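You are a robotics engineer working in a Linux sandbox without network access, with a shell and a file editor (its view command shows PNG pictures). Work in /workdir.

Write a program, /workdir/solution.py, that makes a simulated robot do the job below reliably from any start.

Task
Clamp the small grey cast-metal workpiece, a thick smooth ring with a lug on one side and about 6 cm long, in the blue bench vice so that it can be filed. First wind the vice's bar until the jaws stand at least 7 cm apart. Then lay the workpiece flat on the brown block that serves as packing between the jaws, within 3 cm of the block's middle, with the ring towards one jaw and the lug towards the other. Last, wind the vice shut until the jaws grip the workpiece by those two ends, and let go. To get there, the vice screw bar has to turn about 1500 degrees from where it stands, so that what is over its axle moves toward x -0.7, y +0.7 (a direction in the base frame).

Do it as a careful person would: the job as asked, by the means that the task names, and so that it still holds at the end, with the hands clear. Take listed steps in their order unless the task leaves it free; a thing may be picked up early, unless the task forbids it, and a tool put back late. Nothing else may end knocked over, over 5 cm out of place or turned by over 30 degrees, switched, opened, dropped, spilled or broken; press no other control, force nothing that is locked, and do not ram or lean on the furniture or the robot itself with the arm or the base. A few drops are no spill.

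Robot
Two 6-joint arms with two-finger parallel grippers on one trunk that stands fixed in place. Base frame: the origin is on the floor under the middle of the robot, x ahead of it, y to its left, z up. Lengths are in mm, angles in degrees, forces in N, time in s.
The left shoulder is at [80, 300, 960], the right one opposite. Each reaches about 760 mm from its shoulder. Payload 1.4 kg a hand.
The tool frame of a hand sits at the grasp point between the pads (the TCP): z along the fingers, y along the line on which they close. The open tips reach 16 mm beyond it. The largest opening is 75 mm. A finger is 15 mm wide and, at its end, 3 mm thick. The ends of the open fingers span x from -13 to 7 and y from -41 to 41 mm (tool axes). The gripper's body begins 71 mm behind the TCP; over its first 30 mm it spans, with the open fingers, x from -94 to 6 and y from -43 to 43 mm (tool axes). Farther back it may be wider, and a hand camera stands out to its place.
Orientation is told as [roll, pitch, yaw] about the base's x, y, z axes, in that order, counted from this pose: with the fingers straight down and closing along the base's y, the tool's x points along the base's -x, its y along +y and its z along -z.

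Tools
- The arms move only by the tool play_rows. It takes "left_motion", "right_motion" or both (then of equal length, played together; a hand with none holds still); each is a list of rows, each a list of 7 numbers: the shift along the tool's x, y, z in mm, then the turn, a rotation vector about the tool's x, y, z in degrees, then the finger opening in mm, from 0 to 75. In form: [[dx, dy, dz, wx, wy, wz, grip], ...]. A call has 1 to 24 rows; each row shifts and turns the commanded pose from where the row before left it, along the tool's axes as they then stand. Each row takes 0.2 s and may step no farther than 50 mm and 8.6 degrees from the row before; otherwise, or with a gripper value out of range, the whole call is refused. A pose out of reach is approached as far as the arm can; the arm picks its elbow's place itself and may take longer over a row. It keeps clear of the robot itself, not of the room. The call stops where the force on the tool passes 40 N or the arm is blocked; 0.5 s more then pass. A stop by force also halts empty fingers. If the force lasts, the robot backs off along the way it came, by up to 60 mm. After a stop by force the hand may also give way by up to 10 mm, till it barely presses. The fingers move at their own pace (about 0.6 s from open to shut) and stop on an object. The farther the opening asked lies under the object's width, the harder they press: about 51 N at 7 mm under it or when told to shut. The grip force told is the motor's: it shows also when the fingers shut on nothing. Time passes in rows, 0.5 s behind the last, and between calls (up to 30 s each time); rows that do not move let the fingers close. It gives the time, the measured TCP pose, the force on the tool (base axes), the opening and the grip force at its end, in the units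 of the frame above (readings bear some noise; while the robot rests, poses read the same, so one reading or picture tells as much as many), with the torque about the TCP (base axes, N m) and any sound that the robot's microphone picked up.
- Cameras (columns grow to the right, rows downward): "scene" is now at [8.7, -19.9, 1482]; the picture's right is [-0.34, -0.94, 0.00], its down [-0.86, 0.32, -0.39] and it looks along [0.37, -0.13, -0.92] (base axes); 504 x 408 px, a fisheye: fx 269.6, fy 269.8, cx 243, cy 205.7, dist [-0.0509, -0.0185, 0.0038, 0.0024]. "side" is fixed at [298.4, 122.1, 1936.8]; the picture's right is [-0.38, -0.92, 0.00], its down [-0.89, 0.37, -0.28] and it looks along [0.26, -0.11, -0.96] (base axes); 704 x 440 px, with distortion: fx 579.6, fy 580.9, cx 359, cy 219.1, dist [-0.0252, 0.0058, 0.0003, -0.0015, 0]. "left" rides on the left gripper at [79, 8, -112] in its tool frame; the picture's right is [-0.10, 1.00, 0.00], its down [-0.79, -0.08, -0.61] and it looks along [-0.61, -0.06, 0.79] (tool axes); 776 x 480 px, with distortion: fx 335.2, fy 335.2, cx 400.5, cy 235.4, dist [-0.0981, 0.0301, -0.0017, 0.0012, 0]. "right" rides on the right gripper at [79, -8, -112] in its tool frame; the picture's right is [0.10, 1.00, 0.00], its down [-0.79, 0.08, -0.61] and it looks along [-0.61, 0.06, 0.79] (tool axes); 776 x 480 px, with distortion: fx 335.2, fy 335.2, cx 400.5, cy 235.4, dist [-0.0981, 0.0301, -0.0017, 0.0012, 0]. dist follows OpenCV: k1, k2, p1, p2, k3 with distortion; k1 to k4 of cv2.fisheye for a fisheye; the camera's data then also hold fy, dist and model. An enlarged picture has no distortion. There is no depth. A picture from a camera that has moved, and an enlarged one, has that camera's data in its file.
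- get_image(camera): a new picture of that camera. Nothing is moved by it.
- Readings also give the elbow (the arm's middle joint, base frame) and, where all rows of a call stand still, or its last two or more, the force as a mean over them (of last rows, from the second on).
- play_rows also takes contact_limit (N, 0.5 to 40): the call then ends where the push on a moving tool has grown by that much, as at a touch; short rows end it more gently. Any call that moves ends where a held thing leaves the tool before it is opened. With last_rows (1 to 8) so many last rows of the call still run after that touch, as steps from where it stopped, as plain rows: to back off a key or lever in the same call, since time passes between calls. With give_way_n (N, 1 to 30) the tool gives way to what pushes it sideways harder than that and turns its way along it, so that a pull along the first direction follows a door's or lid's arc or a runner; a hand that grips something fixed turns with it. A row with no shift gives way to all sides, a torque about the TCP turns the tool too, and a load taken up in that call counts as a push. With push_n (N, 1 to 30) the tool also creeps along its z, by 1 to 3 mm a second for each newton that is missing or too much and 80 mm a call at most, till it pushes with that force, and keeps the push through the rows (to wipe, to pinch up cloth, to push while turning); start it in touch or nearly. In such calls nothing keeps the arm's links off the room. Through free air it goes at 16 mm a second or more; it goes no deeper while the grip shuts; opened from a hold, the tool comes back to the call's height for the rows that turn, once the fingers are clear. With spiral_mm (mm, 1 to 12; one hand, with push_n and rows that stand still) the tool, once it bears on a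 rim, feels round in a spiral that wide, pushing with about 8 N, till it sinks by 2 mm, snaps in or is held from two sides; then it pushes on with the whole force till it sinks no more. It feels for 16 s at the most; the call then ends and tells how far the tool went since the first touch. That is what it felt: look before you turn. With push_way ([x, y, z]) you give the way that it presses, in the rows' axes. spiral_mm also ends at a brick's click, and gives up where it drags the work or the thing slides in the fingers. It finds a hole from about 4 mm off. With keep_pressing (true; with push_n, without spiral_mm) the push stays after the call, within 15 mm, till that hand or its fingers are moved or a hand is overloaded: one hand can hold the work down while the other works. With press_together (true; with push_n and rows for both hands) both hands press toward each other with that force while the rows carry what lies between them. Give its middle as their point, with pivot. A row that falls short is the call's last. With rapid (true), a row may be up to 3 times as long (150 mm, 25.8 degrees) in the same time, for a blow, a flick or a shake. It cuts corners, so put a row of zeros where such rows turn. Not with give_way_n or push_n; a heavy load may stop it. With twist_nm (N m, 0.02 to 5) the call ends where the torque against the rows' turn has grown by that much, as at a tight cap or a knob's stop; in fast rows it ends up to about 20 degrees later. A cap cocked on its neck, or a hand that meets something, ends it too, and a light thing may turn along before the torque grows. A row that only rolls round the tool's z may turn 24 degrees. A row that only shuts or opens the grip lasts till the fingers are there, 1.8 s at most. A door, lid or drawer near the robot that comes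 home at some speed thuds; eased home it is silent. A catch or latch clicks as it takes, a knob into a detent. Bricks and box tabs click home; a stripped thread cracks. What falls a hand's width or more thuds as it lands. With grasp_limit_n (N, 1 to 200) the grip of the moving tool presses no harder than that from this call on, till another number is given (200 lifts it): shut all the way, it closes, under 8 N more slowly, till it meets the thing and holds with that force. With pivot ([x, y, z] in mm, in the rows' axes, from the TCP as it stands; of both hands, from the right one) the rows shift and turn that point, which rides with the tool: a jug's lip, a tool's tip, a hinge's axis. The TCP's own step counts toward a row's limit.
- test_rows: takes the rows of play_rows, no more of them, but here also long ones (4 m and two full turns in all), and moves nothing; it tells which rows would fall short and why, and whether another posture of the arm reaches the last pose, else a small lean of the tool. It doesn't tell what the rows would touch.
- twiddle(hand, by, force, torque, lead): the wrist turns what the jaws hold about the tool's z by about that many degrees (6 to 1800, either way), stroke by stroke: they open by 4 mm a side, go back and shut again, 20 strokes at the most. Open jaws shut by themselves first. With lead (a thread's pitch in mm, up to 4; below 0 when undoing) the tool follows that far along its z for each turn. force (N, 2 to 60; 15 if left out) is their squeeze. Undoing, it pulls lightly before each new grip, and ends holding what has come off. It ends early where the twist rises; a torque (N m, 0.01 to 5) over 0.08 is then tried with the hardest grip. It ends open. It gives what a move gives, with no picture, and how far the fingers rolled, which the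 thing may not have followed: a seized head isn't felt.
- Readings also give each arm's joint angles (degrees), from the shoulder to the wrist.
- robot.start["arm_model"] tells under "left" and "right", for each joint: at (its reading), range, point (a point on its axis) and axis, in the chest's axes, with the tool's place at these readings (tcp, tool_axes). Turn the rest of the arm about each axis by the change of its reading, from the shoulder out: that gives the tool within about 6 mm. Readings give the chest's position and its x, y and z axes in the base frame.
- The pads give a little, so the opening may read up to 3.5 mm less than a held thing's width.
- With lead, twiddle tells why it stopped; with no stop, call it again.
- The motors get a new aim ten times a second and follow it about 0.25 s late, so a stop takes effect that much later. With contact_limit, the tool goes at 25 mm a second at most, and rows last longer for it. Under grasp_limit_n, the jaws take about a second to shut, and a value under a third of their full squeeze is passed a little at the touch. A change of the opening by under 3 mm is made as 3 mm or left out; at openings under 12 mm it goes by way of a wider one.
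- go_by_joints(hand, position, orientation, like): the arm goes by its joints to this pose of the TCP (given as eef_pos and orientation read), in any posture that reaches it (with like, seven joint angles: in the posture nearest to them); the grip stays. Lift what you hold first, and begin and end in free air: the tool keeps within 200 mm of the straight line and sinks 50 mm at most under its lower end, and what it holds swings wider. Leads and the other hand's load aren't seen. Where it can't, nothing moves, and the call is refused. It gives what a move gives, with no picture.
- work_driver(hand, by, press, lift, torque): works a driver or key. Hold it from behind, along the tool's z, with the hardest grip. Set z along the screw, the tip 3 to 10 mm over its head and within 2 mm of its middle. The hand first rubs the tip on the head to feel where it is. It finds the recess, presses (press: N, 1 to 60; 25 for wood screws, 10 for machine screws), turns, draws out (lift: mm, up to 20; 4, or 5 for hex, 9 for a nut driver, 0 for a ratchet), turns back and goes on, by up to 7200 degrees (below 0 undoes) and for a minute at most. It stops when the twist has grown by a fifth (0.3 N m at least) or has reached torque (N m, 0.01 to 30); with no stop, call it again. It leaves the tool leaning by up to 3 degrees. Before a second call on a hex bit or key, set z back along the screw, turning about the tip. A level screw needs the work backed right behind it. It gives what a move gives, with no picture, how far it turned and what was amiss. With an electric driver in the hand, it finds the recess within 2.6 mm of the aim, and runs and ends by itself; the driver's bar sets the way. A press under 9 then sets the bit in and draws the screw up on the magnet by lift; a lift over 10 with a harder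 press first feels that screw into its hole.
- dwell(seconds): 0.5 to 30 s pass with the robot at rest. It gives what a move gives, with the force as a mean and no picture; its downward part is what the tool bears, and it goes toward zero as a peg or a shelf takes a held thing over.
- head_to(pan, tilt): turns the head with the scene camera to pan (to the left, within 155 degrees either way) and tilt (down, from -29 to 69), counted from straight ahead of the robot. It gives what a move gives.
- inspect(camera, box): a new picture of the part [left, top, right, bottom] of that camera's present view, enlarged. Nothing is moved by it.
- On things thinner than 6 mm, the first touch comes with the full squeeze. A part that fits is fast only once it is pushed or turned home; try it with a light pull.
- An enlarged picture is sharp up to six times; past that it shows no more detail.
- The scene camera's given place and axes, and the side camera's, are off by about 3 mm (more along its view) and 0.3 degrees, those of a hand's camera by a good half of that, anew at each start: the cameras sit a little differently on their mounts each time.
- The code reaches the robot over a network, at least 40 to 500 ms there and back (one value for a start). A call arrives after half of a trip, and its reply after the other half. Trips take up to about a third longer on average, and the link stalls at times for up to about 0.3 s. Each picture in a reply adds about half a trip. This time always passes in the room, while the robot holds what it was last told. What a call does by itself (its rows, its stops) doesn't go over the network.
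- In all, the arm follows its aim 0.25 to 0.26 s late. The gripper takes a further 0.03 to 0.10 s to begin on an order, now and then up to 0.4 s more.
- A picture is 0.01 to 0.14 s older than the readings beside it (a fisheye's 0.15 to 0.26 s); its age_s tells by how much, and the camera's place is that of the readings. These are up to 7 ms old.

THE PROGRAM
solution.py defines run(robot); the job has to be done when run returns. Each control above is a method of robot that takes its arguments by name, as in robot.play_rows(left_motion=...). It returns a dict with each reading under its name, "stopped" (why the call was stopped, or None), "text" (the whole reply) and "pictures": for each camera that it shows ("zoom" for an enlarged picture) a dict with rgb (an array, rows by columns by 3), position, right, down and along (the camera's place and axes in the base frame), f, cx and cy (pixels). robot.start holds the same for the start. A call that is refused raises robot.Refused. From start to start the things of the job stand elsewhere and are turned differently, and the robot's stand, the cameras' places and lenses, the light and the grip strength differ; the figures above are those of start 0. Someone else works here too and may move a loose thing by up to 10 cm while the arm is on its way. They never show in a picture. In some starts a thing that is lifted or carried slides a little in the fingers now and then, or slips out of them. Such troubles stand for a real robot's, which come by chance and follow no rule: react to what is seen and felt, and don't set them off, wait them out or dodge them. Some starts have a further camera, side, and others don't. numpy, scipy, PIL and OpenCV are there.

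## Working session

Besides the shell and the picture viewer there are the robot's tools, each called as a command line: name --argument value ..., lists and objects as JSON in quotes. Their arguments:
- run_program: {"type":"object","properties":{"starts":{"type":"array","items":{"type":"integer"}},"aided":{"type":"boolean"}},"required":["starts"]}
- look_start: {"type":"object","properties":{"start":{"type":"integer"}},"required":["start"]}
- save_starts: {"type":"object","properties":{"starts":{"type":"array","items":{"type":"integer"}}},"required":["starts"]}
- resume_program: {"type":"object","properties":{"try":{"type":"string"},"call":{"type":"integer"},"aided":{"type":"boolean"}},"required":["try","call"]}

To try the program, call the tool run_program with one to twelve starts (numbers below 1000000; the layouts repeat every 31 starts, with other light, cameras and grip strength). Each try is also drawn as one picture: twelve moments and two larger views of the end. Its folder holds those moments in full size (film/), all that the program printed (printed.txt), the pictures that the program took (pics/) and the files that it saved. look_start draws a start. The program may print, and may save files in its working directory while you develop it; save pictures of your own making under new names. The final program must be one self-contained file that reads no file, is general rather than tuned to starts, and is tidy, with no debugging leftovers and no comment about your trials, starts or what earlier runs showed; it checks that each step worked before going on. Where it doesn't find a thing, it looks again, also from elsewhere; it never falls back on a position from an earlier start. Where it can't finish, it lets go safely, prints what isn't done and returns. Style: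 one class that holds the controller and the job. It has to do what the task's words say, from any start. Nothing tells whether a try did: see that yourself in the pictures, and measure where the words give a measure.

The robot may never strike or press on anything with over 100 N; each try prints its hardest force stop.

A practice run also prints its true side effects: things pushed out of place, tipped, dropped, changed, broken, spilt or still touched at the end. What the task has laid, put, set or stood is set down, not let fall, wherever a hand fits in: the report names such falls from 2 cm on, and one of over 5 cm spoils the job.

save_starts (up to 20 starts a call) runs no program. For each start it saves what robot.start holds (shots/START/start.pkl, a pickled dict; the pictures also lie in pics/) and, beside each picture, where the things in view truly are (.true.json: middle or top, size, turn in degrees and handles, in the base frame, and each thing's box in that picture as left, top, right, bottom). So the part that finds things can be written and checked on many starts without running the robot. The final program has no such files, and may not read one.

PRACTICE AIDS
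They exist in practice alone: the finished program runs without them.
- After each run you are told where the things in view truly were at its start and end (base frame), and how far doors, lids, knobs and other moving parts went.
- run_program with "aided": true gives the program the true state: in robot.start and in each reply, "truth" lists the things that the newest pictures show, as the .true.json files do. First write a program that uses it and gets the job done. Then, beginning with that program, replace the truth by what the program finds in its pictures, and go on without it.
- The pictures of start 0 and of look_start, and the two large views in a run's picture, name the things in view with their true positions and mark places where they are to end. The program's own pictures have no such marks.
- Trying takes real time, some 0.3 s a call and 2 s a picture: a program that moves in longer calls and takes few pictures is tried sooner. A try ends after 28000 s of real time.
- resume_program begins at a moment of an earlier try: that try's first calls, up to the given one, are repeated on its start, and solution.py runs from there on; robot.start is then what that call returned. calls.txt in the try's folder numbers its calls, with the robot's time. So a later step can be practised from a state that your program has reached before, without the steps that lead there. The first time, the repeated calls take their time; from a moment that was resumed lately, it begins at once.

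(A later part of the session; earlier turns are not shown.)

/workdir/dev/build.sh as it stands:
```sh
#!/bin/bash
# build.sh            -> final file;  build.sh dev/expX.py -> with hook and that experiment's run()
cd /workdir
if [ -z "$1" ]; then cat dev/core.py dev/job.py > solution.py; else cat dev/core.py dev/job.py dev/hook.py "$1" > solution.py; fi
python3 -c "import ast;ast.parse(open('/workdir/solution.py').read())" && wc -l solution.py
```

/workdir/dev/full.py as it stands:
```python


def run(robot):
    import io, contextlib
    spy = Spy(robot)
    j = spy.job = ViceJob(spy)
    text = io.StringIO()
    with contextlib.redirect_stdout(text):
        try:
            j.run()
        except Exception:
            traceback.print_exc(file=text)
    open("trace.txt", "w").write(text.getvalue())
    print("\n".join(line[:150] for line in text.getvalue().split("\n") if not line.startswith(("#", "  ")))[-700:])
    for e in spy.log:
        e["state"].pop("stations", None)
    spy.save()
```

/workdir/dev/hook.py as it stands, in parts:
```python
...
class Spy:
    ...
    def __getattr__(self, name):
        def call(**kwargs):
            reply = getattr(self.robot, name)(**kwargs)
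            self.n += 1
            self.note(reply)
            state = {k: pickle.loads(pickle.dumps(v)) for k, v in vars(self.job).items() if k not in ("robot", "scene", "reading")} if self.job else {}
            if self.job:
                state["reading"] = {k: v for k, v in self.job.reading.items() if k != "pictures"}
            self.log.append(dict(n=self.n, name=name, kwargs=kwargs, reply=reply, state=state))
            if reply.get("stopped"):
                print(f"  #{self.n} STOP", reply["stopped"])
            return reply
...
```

run_program --starts '[13,0,2,3,6,12]' --aided true

```text
start 13: the program ran to its end; ended at 82 s after 53 calls; force stops 0; side effects: lever clamp is still touched; picture: runs/013_start13/film.png
truly, at the start (base frame, mm): vice screw bar middle [421.0, 251.0, 914.0], turned to 3000.0 degrees (shut 0.0, open 200.0); cast alloy bracket middle [477.0, 557.0, 877.0], turned 104.0 degrees; sanding block middle [489.0, 320.0, 945.0], turned -45.0 degrees; front wheel axle middle [298.0, 593.0, 878.0], turned 45.0 degrees; axle nut middle [363.0, 528.0, 878.0], turned 45.0 degrees; greasy drive sprocket middle [339.0, 636.0, 873.0], turned -45.0 degrees; kitchen scale tare button middle [480.0, 713.0, 887.0], slid to -0.0 (shut 0.0, open 2.0); vice jaw middle [473.0, 304.0, 938.0], slid to 50.0 (shut 0.0, open 80.0); left steel cupboard door middle [298.0, -705.0, 920.0], turned to 0.0 degrees (shut 0.0, open 105.0); kitchen scale middle [502.0, 813.0, 877.0], turned -45.0 degrees
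truly, at the end (base frame, mm): vice screw bar middle [403.0, 233.0, 914.0], turned to 4496.8 degrees (shut 0.0, open 200.0); cast alloy bracket middle [477.0, 555.0, 917.0], turned 104.0 degrees; sanding block middle [472.0, 302.0, 945.0], turned -45.0 degrees; axle nut middle [363.0, 528.0, 878.0], turned 45.0 degrees; kitchen scale tare button middle [480.0, 713.0, 887.0], slid to -0.0 (shut 0.0, open 2.0); greasy drive sprocket middle [339.0, 636.0, 873.0], turned -45.0 degrees; front wheel axle middle [298.0, 593.0, 878.0], turned 45.0 degrees; rusty exhaust hanger middle [658.0, 658.0, 885.0], turned 30.0 degrees; kitchen scale middle [502.0, 813.0, 877.0], turned -45.0 degrees; vice jaw middle [456.0, 286.0, 938.0], slid to 74.9 (shut 0.0, open 80.0); bench grinder switch middle [788.0, 689.0, 896.0], turned to -7.0 degrees (shut -7.0, open 7.0); bench grinder wheels middle [841.0, 742.0, 993.0], turned to 0.0 degrees (shut 0.0, open 180.0); round engine cover middle [324.0, 980.0, 877.0], turned -25.0 degrees
truly, parts that move: vice screw bar turns from 0 (shut) to 200 (open) degrees: 3000 at the start, 3000 to 4496.8 on the way, 4496.8 at the end; kitchen scale tare button slides from 0 (shut) to 2 (open) mm: -0 at the start, -0 to -0 on the way, -0 at the end; vice jaw slides from 0 (shut) to 80 (open) mm: 50 at the start, 50 to 74.9 on the way, 74.9 at the end; left steel cupboard door turns from 0 (shut) to 105 (open) degrees: 0 at the start, 0 to 0 on the way, 0 at the end; bench grinder switch turns from -7 (shut) to 7 (open) degrees: -7 at the start, -7 to -7 on the way, -7 at the end; bench grinder wheels turns from 0 (shut) to 180 (open) degrees: 0 at the start, 0 to 0 on the way, 0 at the end
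Traceback (most recent call last):
_pickle.PicklingError: Can't pickle <class '<run_path>.Station'>: import of module '<run_path>' failed

start 0: the program ran to its end; ended at 84 s after 53 calls; force stops 0; side effects: lever clamp is still touched; picture: runs/013_start0/film.png
truly, at the start (base frame, mm): vice screw bar middle [562.0, -32.0, 914.0], turned to 3000.0 degrees (shut 0.0, open 200.0); cast alloy bracket middle [704.0, 238.0, 877.0], turned 139.0 degrees; sanding block middle [631.0, 37.0, 945.0], turned -45.0 degrees; front wheel axle middle [439.0, 310.0, 878.0], turned 45.0 degrees; greasy drive sprocket middle [481.0, 354.0, 873.0], turned -45.0 degrees; axle nut middle [504.0, 245.0, 878.0], turned 45.0 degrees; kitchen scale tare button middle [622.0, 431.0, 887.0], slid to -0.0 (shut 0.0, open 2.0); vice jaw middle [615.0, 21.0, 938.0], slid to 50.0 (shut 0.0, open 80.0); kitchen scale middle [643.0, 530.0, 877.0], turned -45.0 degrees; round engine cover middle [466.0, 697.0, 877.0], turned -25.0 degrees
truly, at the end (base frame, mm): vice screw bar middle [544.0, -50.0, 914.0], turned to 4490.9 degrees (shut 0.0, open 200.0); cast alloy bracket middle [702.0, 235.0, 909.0], turned 140.0 degrees; sanding block middle [613.0, 19.0, 945.0], turned -45.0 degrees; rusty exhaust hanger middle [799.0, 375.0, 885.0], turned 30.0 degrees; axle nut middle [504.0, 245.0, 878.0], turned 45.0 degrees; kitchen scale tare button middle [622.0, 431.0, 887.0], slid to -0.0 (shut 0.0, open 2.0); greasy drive sprocket middle [481.0, 354.0, 873.0], turned -45.0 degrees; vice jaw middle [597.0, 3.0, 938.0], slid to 74.8 (shut 0.0, open 80.0); front wheel axle middle [439.0, 310.0, 878.0], turned 45.0 degrees; bench grinder switch middle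 [929.0, 406.0, 896.0], turned to -7.0 degrees (shut -7.0, open 7.0); kitchen scale middle [643.0, 530.0, 877.0], turned -45.0 degrees; bench grinder wheels middle [983.0, 460.0, 993.0], turned to 0.0 degrees (shut 0.0, open 180.0)
truly, parts that move: vice screw bar turns from 0 (shut) to 200 (open) degrees: 3000 at the start, 3000 to 4490.9 on the way, 4490.9 at the end; kitchen scale tare button slides from 0 (shut) to 2 (open) mm: -0 at the start, -0 to -0 on the way, -0 at the end; vice jaw slides from 0 (shut) to 80 (open) mm: 50 at the start, 50 to 74.8 on the way, 74.8 at the end; bench grinder switch turns from -7 (shut) to 7 (open) degrees: -7 at the start, -7 to -7 on the way, -7 at the end; bench grinder wheels turns from 0 (shut) to 180 (open) degrees: 0 at the start, 0 to 0 on the way, 0 at the end
Traceback (most recent call last):
_pickle.PicklingError: Can't pickle <class '<run_path>.Station'>: import of module '<run_path>' failed

start 2: the program ran to its end; ended at 76 s after 50 calls; force stops 0; side effects: lever clamp is still touched; picture: runs/013_start2/film.png
truly, at the start (base frame, mm): vice screw bar middle [392.0, 4.0, 914.0], turned to 3000.0 degrees (shut 0.0, open 200.0); cast alloy bracket middle [654.0, -133.0, 877.0], turned -100.0 degrees; sanding block middle [461.0, -65.0, 945.0], turned -135.0 degrees; red sorting tray middle [354.0, -523.0, 978.0], turned -135.0 degrees; vice jaw middle [445.0, -49.0, 938.0], slid to 50.0 (shut 0.0, open 80.0); yellow sorting tray middle [258.0, -619.0, 978.0], turned -131.0 degrees; axle nut middle [670.0, 62.0, 878.0], turned -45.0 degrees; front wheel axle middle [735.0, 127.0, 878.0], turned -45.0 degrees; degreaser spray bottle middle [502.0, -658.0, 1072.0], turned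 -135.0 degrees; rusty exhaust hanger middle [799.0, -233.0, 885.0], turned -60.0 degrees; top tool cabinet drawer middle [203.0, -670.0, 863.0], slid to 0.0 (shut 0.0, open 375.0); greasy drive sprocket middle [778.0, 85.0, 873.0], turned -135.0 degrees; bench grinder switch middle [831.0, -364.0, 896.0], turned to -7.0 degrees (shut -7.0, open 7.0); second tool cabinet drawer middle [203.0, -670.0, 755.0], slid to 0.0 (shut 0.0, open 375.0); degreaser spray bottle trigger middle [524.0, -636.0, 1140.0], turned to -0.0 degrees (shut 0.0, open 20.0)
truly, at the end (base frame, mm): vice screw bar middle [375.0, 21.0, 914.0], turned to 4490.6 degrees (shut 0.0, open 200.0); cast alloy bracket middle [626.0, -139.0, 914.0], turned -110.0 degrees; sanding block middle [443.0, -47.0, 945.0], turned -135.0 degrees; rusty exhaust hanger middle [799.0, -233.0, 885.0], turned -60.0 degrees; axle nut middle [670.0, 62.0, 878.0], turned -45.0 degrees; vice jaw middle [428.0, -32.0, 938.0], slid to 74.8 (shut 0.0, open 80.0); kitchen scale tare button middle [855.0, -56.0, 887.0], slid to -0.0 (shut 0.0, open 2.0); greasy drive sprocket middle [778.0, 85.0, 873.0], turned -135.0 degrees; bench grinder switch middle [831.0, -364.0, 896.0], turned to -7.0 degrees (shut -7.0, open 7.0); front wheel axle middle [735.0, 127.0, 878.0], turned -45.0 degrees; kitchen scale middle [955.0, -78.0, 877.0], turned -135.0 degrees; bench grinder wheels middle [884.0, -417.0, 993.0], turned to 0.0 degrees (shut 0.0, open 180.0)
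truly, parts that move: vice screw bar turns from 0 (shut) to 200 (open) degrees: 3000 at the start, 3000 to 4490.6 on the way, 4490.6 at the end; vice jaw slides from 0 (shut) to 80 (open) mm: 50 at the start, 50 to 74.8 on the way, 74.8 at the end; top tool cabinet drawer slides from 0 (shut) to 375 (open) mm: 0 at the start, 0 to 0 on the way, 0 at the end; bench grinder switch turns from -7 (shut) to 7 (open) degrees: -7 at the start, -7 to -7 on the way, -7 at the end; second tool cabinet drawer slides from 0 (shut) to 375 (open) mm: 0 at the start, 0 to 0 on the way, 0 at the end; degreaser spray bottle trigger turns from 0 (shut) to 20 (open) degrees: -0 at the start, -0 to -0 on the way, -0 at the end; kitchen scale tare button slides from 0 (shut) to 2 (open) mm: -0 at the start, -0 to -0 on the way, -0 at the end; bench grinder wheels turns from 0 (shut) to 180 (open) degrees: 0 at the start, 0 to 0 on the way, 0 at the end
Traceback (most recent call last):
_pickle.PicklingError: Can't pickle <class '<run_path>.Station'>: import of module '<run_path>' failed

start 3: the program ran to its end; ended at 81 s after 52 calls; force stops 0; side effects: lever clamp is still touched; picture: runs/013_start3/film.png
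truly, at the start (base frame, mm): vice screw bar middle [425.0, -120.0, 914.0], turned to 3000.0 degrees (shut 0.0, open 200.0); cast alloy bracket middle [612.0, -1.0, 877.0], turned 167.0 degrees; sanding block middle [522.0, -120.0, 945.0], turned -90.0 degrees; front wheel axle middle [580.0, 209.0, 878.0], turned 0.0 degrees; vice jaw middle [500.0, -120.0, 938.0], slid to 50.0 (shut 0.0, open 80.0); axle nut middle [580.0, 117.0, 878.0], turned 0.0 degrees; greasy drive sprocket middle [640.0, 210.0, 873.0], turned -90.0 degrees; kitchen scale tare button middle [794.0, 165.0, 887.0], slid to -0.0 (shut 0.0, open 2.0); red sorting tray middle [770.0, -520.0, 978.0], turned -90.0 degrees
truly, at the end (base frame, mm): vice screw bar middle [400.0, -120.0, 914.0], turned to 4493.7 degrees (shut 0.0, open 200.0); cast alloy bracket middle [608.0, 0.0, 910.0], turned 168.0 degrees; sanding block middle [497.0, -120.0, 945.0], turned -90.0 degrees; axle nut middle [580.0, 117.0, 878.0], turned 0.0 degrees; vice jaw middle [475.0, -120.0, 938.0], slid to 74.9 (shut 0.0, open 80.0); greasy drive sprocket middle [640.0, 210.0, 873.0], turned -90.0 degrees; front wheel axle middle [580.0, 209.0, 878.0], turned 0.0 degrees; kitchen scale tare button middle [794.0, 165.0, 887.0], slid to -0.0 (shut 0.0, open 2.0); rusty exhaust hanger middle [880.0, 0.0, 885.0], turned -15.0 degrees; kitchen scale middle [880.0, 220.0, 877.0], turned -90.0 degrees; bench grinder switch middle [995.0, -70.0, 896.0], turned to -7.0 degrees (shut -7.0, open 7.0)
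truly, parts that move: vice screw bar turns from 0 (shut) to 200 (open) degrees: 3000 at the start, 3000 to 4493.7 on the way, 4493.7 at the end; vice jaw slides from 0 (shut) to 80 (open) mm: 50 at the start, 50 to 74.9 on the way, 74.9 at the end; kitchen scale tare button slides from 0 (shut) to 2 (open) mm: -0 at the start, -0 to -0 on the way, -0 at the end; bench grinder switch turns from -7 (shut) to 7 (open) degrees: -7 at the start, -7 to -7 on the way, -7 at the end
Traceback (most recent call last):
_pickle.PicklingError: Can't pickle <class '<run_path>.Station'>: import of module '<run_path>' failed

start 6: the program ran to its end; ended at 82 s after 51 calls; force stops 0; side effects: lever clamp is still touched; picture: runs/013_start6/film.png
truly, at the start (base frame, mm): vice screw bar middle [475.0, -120.0, 914.0], turned to 3000.0 degrees (shut 0.0, open 200.0); cast alloy bracket middle [632.0, 50.0, 877.0], turned 88.0 degrees; sanding block middle [572.0, -120.0, 945.0], turned -90.0 degrees; vice jaw middle [550.0, -120.0, 938.0], slid to 50.0 (shut 0.0, open 80.0); front wheel axle middle [630.0, 209.0, 878.0], turned 0.0 degrees; axle nut middle [630.0, 117.0, 878.0], turned 0.0 degrees; greasy drive sprocket middle [690.0, 210.0, 873.0], turned -90.0 degrees
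truly, at the end (base frame, mm): vice screw bar middle [450.0, -120.0, 914.0], turned to 4491.3 degrees (shut 0.0, open 200.0); cast alloy bracket middle [634.0, 54.0, 911.0], turned 86.0 degrees; sanding block middle [547.0, -120.0, 945.0], turned -90.0 degrees; axle nut middle [630.0, 117.0, 878.0], turned 0.0 degrees; front wheel axle middle [630.0, 209.0, 878.0], turned 0.0 degrees; greasy drive sprocket middle [690.0, 210.0, 873.0], turned -90.0 degrees; vice jaw middle [525.0, -120.0, 938.0], slid to 74.9 (shut 0.0, open 80.0); kitchen scale tare button middle [844.0, 165.0, 887.0], slid to -0.0 (shut 0.0, open 2.0); rusty exhaust hanger middle [930.0, 0.0, 885.0], turned -15.0 degrees; kitchen scale middle [930.0, 220.0, 877.0], turned -90.0 degrees; bench grinder switch middle [1045.0, -70.0, 896.0], turned to -7.0 degrees (shut -7.0, open 7.0)
truly, parts that move: vice screw bar turns from 0 (shut) to 200 (open) degrees: 3000 at the start, 3000 to 4491.3 on the way, 4491.3 at the end; vice jaw slides from 0 (shut) to 80 (open) mm: 50 at the start, 50 to 74.9 on the way, 74.9 at the end; kitchen scale tare button slides from 0 (shut) to 2 (open) mm: -0 at the start, -0 to -0 on the way, -0 at the end; bench grinder switch turns from -7 (shut) to 7 (open) degrees: -7 at the start, -7 to -7 on the way, -7 at the end
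Traceback (most recent call last):
_pickle.PicklingError: Can't pickle <class '<run_path>.Station'>: import of module '<run_path>' failed

start 12: the program ran to its end; ended at 87 s after 51 calls; force stops 0; side effects: lever clamp is still touched; picture: runs/013_start12/film.png
truly, at the start (base frame, mm): vice screw bar middle [425.0, -170.0, 914.0], turned to 3000.0 degrees (shut 0.0, open 200.0); cast alloy bracket middle [614.0, -27.0, 877.0], turned 26.0 degrees; sanding block middle [522.0, -170.0, 945.0], turned -90.0 degrees; vice jaw middle [500.0, -170.0, 938.0], slid to 50.0 (shut 0.0, open 80.0); front wheel axle middle [580.0, 159.0, 878.0], turned 0.0 degrees; greasy drive sprocket middle [640.0, 160.0, 873.0], turned -90.0 degrees; axle nut middle [580.0, 67.0, 878.0], turned 0.0 degrees; kitchen scale tare button middle [794.0, 115.0, 887.0], slid to -0.0 (shut 0.0, open 2.0)
truly, at the end (base frame, mm): vice screw bar middle [400.0, -170.0, 914.0], turned to 4489.5 degrees (shut 0.0, open 200.0); cast alloy bracket middle [612.0, -28.0, 925.0], turned 26.0 degrees; sanding block middle [497.0, -170.0, 945.0], turned -90.0 degrees; axle nut middle [580.0, 67.0, 878.0], turned 0.0 degrees; greasy drive sprocket middle [640.0, 160.0, 873.0], turned -90.0 degrees; front wheel axle middle [580.0, 159.0, 878.0], turned 0.0 degrees; vice jaw middle [475.0, -170.0, 938.0], slid to 74.8 (shut 0.0, open 80.0); kitchen scale tare button middle [794.0, 115.0, 887.0], slid to -0.0 (shut 0.0, open 2.0); rusty exhaust hanger middle [880.0, -50.0, 885.0], turned -15.0 degrees; kitchen scale middle [880.0, 170.0, 877.0], turned -90.0 degrees; bench grinder switch middle [995.0, -120.0, 896.0], turned to -7.0 degrees (shut -7.0, open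 7.0)
truly, parts that move: vice screw bar turns from 0 (shut) to 200 (open) degrees: 3000 at the start, 3000 to 4489.5 on the way, 4489.5 at the end; vice jaw slides from 0 (shut) to 80 (open) mm: 50 at the start, 50 to 74.8 on the way, 74.8 at the end; kitchen scale tare button slides from 0 (shut) to 2 (open) mm: -0 at the start, -0 to -0 on the way, -0 at the end; bench grinder switch turns from -7 (shut) to 7 (open) degrees: -7 at the start, -7 to -7 on the way, -7 at the end
Traceback (most recent call last):
_pickle.PicklingError: Can't pickle <class '<run_path>.Station'>: import of module '<run_path>' failed
```

```bash
cd /workdir && python3 - <<'E'
p='dev/hook.py'; s=open(p).read()
s=s.replace('''if k not in ("robot", "scene", "reading")}''','''if k not in ("robot", "scene", "reading", "stations", "taken_from", "clutter")}''')
open(p,'w').write(s)
E
dev/build.sh dev/full.py; rm -rf runs/013_*/pics runs/00[1-3]_*/pics; df -h /workdir | tail -1
```

```text
1554 solution.py
/dev/vda        252G  2.1G   80G   3% /
```

run_program --starts '[13,0,2,6]' --aided true

```text
start 13: the program ran to its end; ended at 172 s after 112 calls; force stops 0; side effects: none; picture: runs/014_start13/film.png
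truly, at the start (base frame, mm): vice screw bar middle [421.0, 251.0, 914.0], turned to 3000.0 degrees (shut 0.0, open 200.0); cast alloy bracket middle [477.0, 557.0, 877.0], turned 104.0 degrees; sanding block middle [489.0, 320.0, 945.0], turned -45.0 degrees; front wheel axle middle [298.0, 593.0, 878.0], turned 45.0 degrees; axle nut middle [363.0, 528.0, 878.0], turned 45.0 degrees; greasy drive sprocket middle [339.0, 636.0, 873.0], turned -45.0 degrees; kitchen scale tare button middle [480.0, 713.0, 887.0], slid to -0.0 (shut 0.0, open 2.0); vice jaw middle [473.0, 304.0, 938.0], slid to 50.0 (shut 0.0, open 80.0); left steel cupboard door middle [298.0, -705.0, 920.0], turned to 0.0 degrees (shut 0.0, open 105.0); kitchen scale middle [502.0, 813.0, 877.0], turned -45.0 degrees
truly, at the end (base frame, mm): vice screw bar middle [414.0, 245.0, 914.0], turned to 3532.7 degrees (shut 0.0, open 200.0); cast alloy bracket middle [488.0, 316.0, 969.0], turned 45.0 degrees; sanding block middle [483.0, 313.0, 945.0], turned -45.0 degrees; front wheel axle middle [298.0, 593.0, 878.0], turned 45.0 degrees; axle nut middle [363.0, 528.0, 878.0], turned 45.0 degrees; greasy drive sprocket middle [339.0, 636.0, 873.0], turned -45.0 degrees; vice jaw middle [467.0, 297.0, 938.0], slid to 58.9 (shut 0.0, open 80.0); kitchen scale tare button middle [480.0, 713.0, 887.0], slid to -0.0 (shut 0.0, open 2.0)
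truly, parts that move: vice screw bar turns from 0 (shut) to 200 (open) degrees: 3000 at the start, 3000 to 4499.9 on the way, 3532.7 at the end; kitchen scale tare button slides from 0 (shut) to 2 (open) mm: -0 at the start, -0 to -0 on the way, -0 at the end; vice jaw slides from 0 (shut) to 80 (open) mm: 50 at the start, 50 to 75 on the way, 58.9 at the end; left steel cupboard door turns from 0 (shut) to 105 (open) degrees: 0 at the start, 0 to 0 on the way, 0 at the end; bench grinder switch turns from -7 (shut) to 7 (open) degrees: -7 at the start, -7 to -7 on the way, -7 at the end; bench grinder wheels turns from 0 (shut) to 180 (open) degrees: 0 at the start, 0 to 0 on the way, 0 at the end
The workpiece is clamped in the vice.

start 0: the program ran to its end; ended at 265 s after 168 calls; force stops 0; side effects: none; picture: runs/014_start0/film.png
truly, at the start (base frame, mm): vice screw bar middle [562.0, -32.0, 914.0], turned to 3000.0 degrees (shut 0.0, open 200.0); cast alloy bracket middle [704.0, 238.0, 877.0], turned 139.0 degrees; sanding block middle [631.0, 37.0, 945.0], turned -45.0 degrees; front wheel axle middle [439.0, 310.0, 878.0], turned 45.0 degrees; greasy drive sprocket middle [481.0, 354.0, 873.0], turned -45.0 degrees; axle nut middle [504.0, 245.0, 878.0], turned 45.0 degrees; kitchen scale tare button middle [622.0, 431.0, 887.0], slid to -0.0 (shut 0.0, open 2.0); vice jaw middle [615.0, 21.0, 938.0], slid to 50.0 (shut 0.0, open 80.0); kitchen scale middle [643.0, 530.0, 877.0], turned -45.0 degrees; round engine cover middle [466.0, 697.0, 877.0], turned -25.0 degrees
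truly, at the end (base frame, mm): vice screw bar middle [556.0, -38.0, 914.0], turned to 3533.3 degrees (shut 0.0, open 200.0); cast alloy bracket middle [627.0, 36.0, 969.0], turned 45.0 degrees; sanding block middle [617.0, 39.0, 945.0], turned -42.0 degrees; front wheel axle middle [439.0, 310.0, 878.0], turned 45.0 degrees; greasy drive sprocket middle [481.0, 354.0, 873.0], turned -45.0 degrees; axle nut middle [504.0, 245.0, 878.0], turned 45.0 degrees; kitchen scale tare button middle [622.0, 431.0, 887.0], slid to -0.0 (shut 0.0, open 2.0); round engine cover middle [466.0, 697.0, 877.0], turned -25.0 degrees
truly, parts that move: vice screw bar turns from 0 (shut) to 200 (open) degrees: 3000 at the start, 3000 to 4492.1 on the way, 3533.3 at the end; kitchen scale tare button slides from 0 (shut) to 2 (open) mm: -0 at the start, -0 to -0 on the way, -0 at the end; vice jaw slides from 0 (shut) to 80 (open) mm: 50 at the start, 50 to 74.9 on the way, 58.9 at the end; bench grinder switch turns from -7 (shut) to 7 (open) degrees: -7 at the start, -7 to -7 on the way, -7 at the end; bench grinder wheels turns from 0 (shut) to 180 (open) degrees: 0 at the start, 0 to 0 on the way, 0 at the end
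The workpiece is clamped in the vice.

start 2: the program ran to its end; ended at 185 s after 126 calls; force stops 0; side effects: none; picture: runs/014_start2/film.png
truly, at the start (base frame, mm): vice screw bar middle [392.0, 4.0, 914.0], turned to 3000.0 degrees (shut 0.0, open 200.0); cast alloy bracket middle [654.0, -133.0, 877.0], turned -100.0 degrees; sanding block middle [461.0, -65.0, 945.0], turned -135.0 degrees; red sorting tray middle [354.0, -523.0, 978.0], turned -135.0 degrees; vice jaw middle [445.0, -49.0, 938.0], slid to 50.0 (shut 0.0, open 80.0); yellow sorting tray middle [258.0, -619.0, 978.0], turned -131.0 degrees; axle nut middle [670.0, 62.0, 878.0], turned -45.0 degrees; front wheel axle middle [735.0, 127.0, 878.0], turned -45.0 degrees; degreaser spray bottle middle [502.0, -658.0, 1072.0], turned -135.0 degrees; rusty exhaust hanger middle [799.0, -233.0, 885.0], turned -60.0 degrees; top tool cabinet drawer middle [203.0, -670.0, 863.0], slid to 0.0 (shut 0.0, open 375.0); greasy drive sprocket middle [778.0, 85.0, 873.0], turned -135.0 degrees; bench grinder switch middle [831.0, -364.0, 896.0], turned to -7.0 degrees (shut -7.0, open 7.0); second tool cabinet drawer middle [203.0, -670.0, 755.0], slid to 0.0 (shut 0.0, open 375.0); degreaser spray bottle trigger middle [524.0, -636.0, 1140.0], turned to -0.0 degrees (shut 0.0, open 20.0)
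truly, at the end (base frame, mm): vice screw bar middle [386.0, 10.0, 914.0], turned to 3532.9 degrees (shut 0.0, open 200.0); cast alloy bracket middle [455.0, -66.0, 969.0], turned -45.0 degrees; sanding block middle [455.0, -58.0, 945.0], turned -135.0 degrees; red sorting tray middle [354.0, -523.0, 978.0], turned -135.0 degrees; vice jaw middle [439.0, -43.0, 938.0], slid to 58.9 (shut 0.0, open 80.0); yellow sorting tray middle [258.0, -619.0, 978.0], turned -131.0 degrees; degreaser spray bottle trigger middle [524.0, -636.0, 1140.0], turned to -0.0 degrees (shut 0.0, open 20.0); degreaser spray bottle middle [502.0, -658.0, 1072.0], turned -135.0 degrees; top tool cabinet drawer middle [203.0, -670.0, 863.0], slid to 0.0 (shut 0.0, open 375.0); green sorting tray middle [163.0, -714.0, 978.0], turned -127.0 degrees
truly, parts that move: vice screw bar turns from 0 (shut) to 200 (open) degrees: 3000 at the start, 3000 to 4490.4 on the way, 3532.9 at the end; vice jaw slides from 0 (shut) to 80 (open) mm: 50 at the start, 50 to 74.8 on the way, 58.9 at the end; top tool cabinet drawer slides from 0 (shut) to 375 (open) mm: 0 at the start, 0 to 0 on the way, 0 at the end; bench grinder switch turns from -7 (shut) to 7 (open) degrees: -7 at the start, -7 to -7 on the way, -7 at the end; second tool cabinet drawer slides from 0 (shut) to 375 (open) mm: 0 at the start, 0 to 0 on the way, 0 at the end; degreaser spray bottle trigger turns from 0 (shut) to 20 (open) degrees: -0 at the start, -0 to -0 on the way, -0 at the end; kitchen scale tare button slides from 0 (shut) to 2 (open) mm: -0 at the start, -0 to -0 on the way, -0 at the end; bench grinder wheels turns from 0 (shut) to 180 (open) degrees: 0 at the start, 0 to 0 on the way, 0 at the end
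The workpiece is clamped in the vice.

start 6: the program ran to its end; ended at 270 s after 177 calls; force stops 0; side effects: none; picture: runs/014_start6/film.png
truly, at the start (base frame, mm): vice screw bar middle [475.0, -120.0, 914.0], turned to 3000.0 degrees (shut 0.0, open 200.0); cast alloy bracket middle [632.0, 50.0, 877.0], turned 88.0 degrees; sanding block middle [572.0, -120.0, 945.0], turned -90.0 degrees; vice jaw middle [550.0, -120.0, 938.0], slid to 50.0 (shut 0.0, open 80.0); front wheel axle middle [630.0, 209.0, 878.0], turned 0.0 degrees; axle nut middle [630.0, 117.0, 878.0], turned 0.0 degrees; greasy drive sprocket middle [690.0, 210.0, 873.0], turned -90.0 degrees
truly, at the end (base frame, mm): vice screw bar middle [466.0, -120.0, 914.0], turned to 3532.2 degrees (shut 0.0, open 200.0); cast alloy bracket middle [568.0, -118.0, 969.0], turned -180.0 degrees; sanding block middle [565.0, -118.0, 945.0], turned -90.0 degrees; vice jaw middle [541.0, -120.0, 938.0], slid to 58.9 (shut 0.0, open 80.0); front wheel axle middle [630.0, 209.0, 878.0], turned 0.0 degrees
truly, parts that move: vice screw bar turns from 0 (shut) to 200 (open) degrees: 3000 at the start, 3000 to 4491.3 on the way, 3532.2 at the end; vice jaw slides from 0 (shut) to 80 (open) mm: 50 at the start, 50 to 74.9 on the way, 58.9 at the end; kitchen scale tare button slides from 0 (shut) to 2 (open) mm: -0 at the start, -0 to -0 on the way, -0 at the end; bench grinder switch turns from -7 (shut) to 7 (open) degrees: -7 at the start, -7 to -7 on the way, -7 at the end
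The workpiece is clamped in the vice.
```

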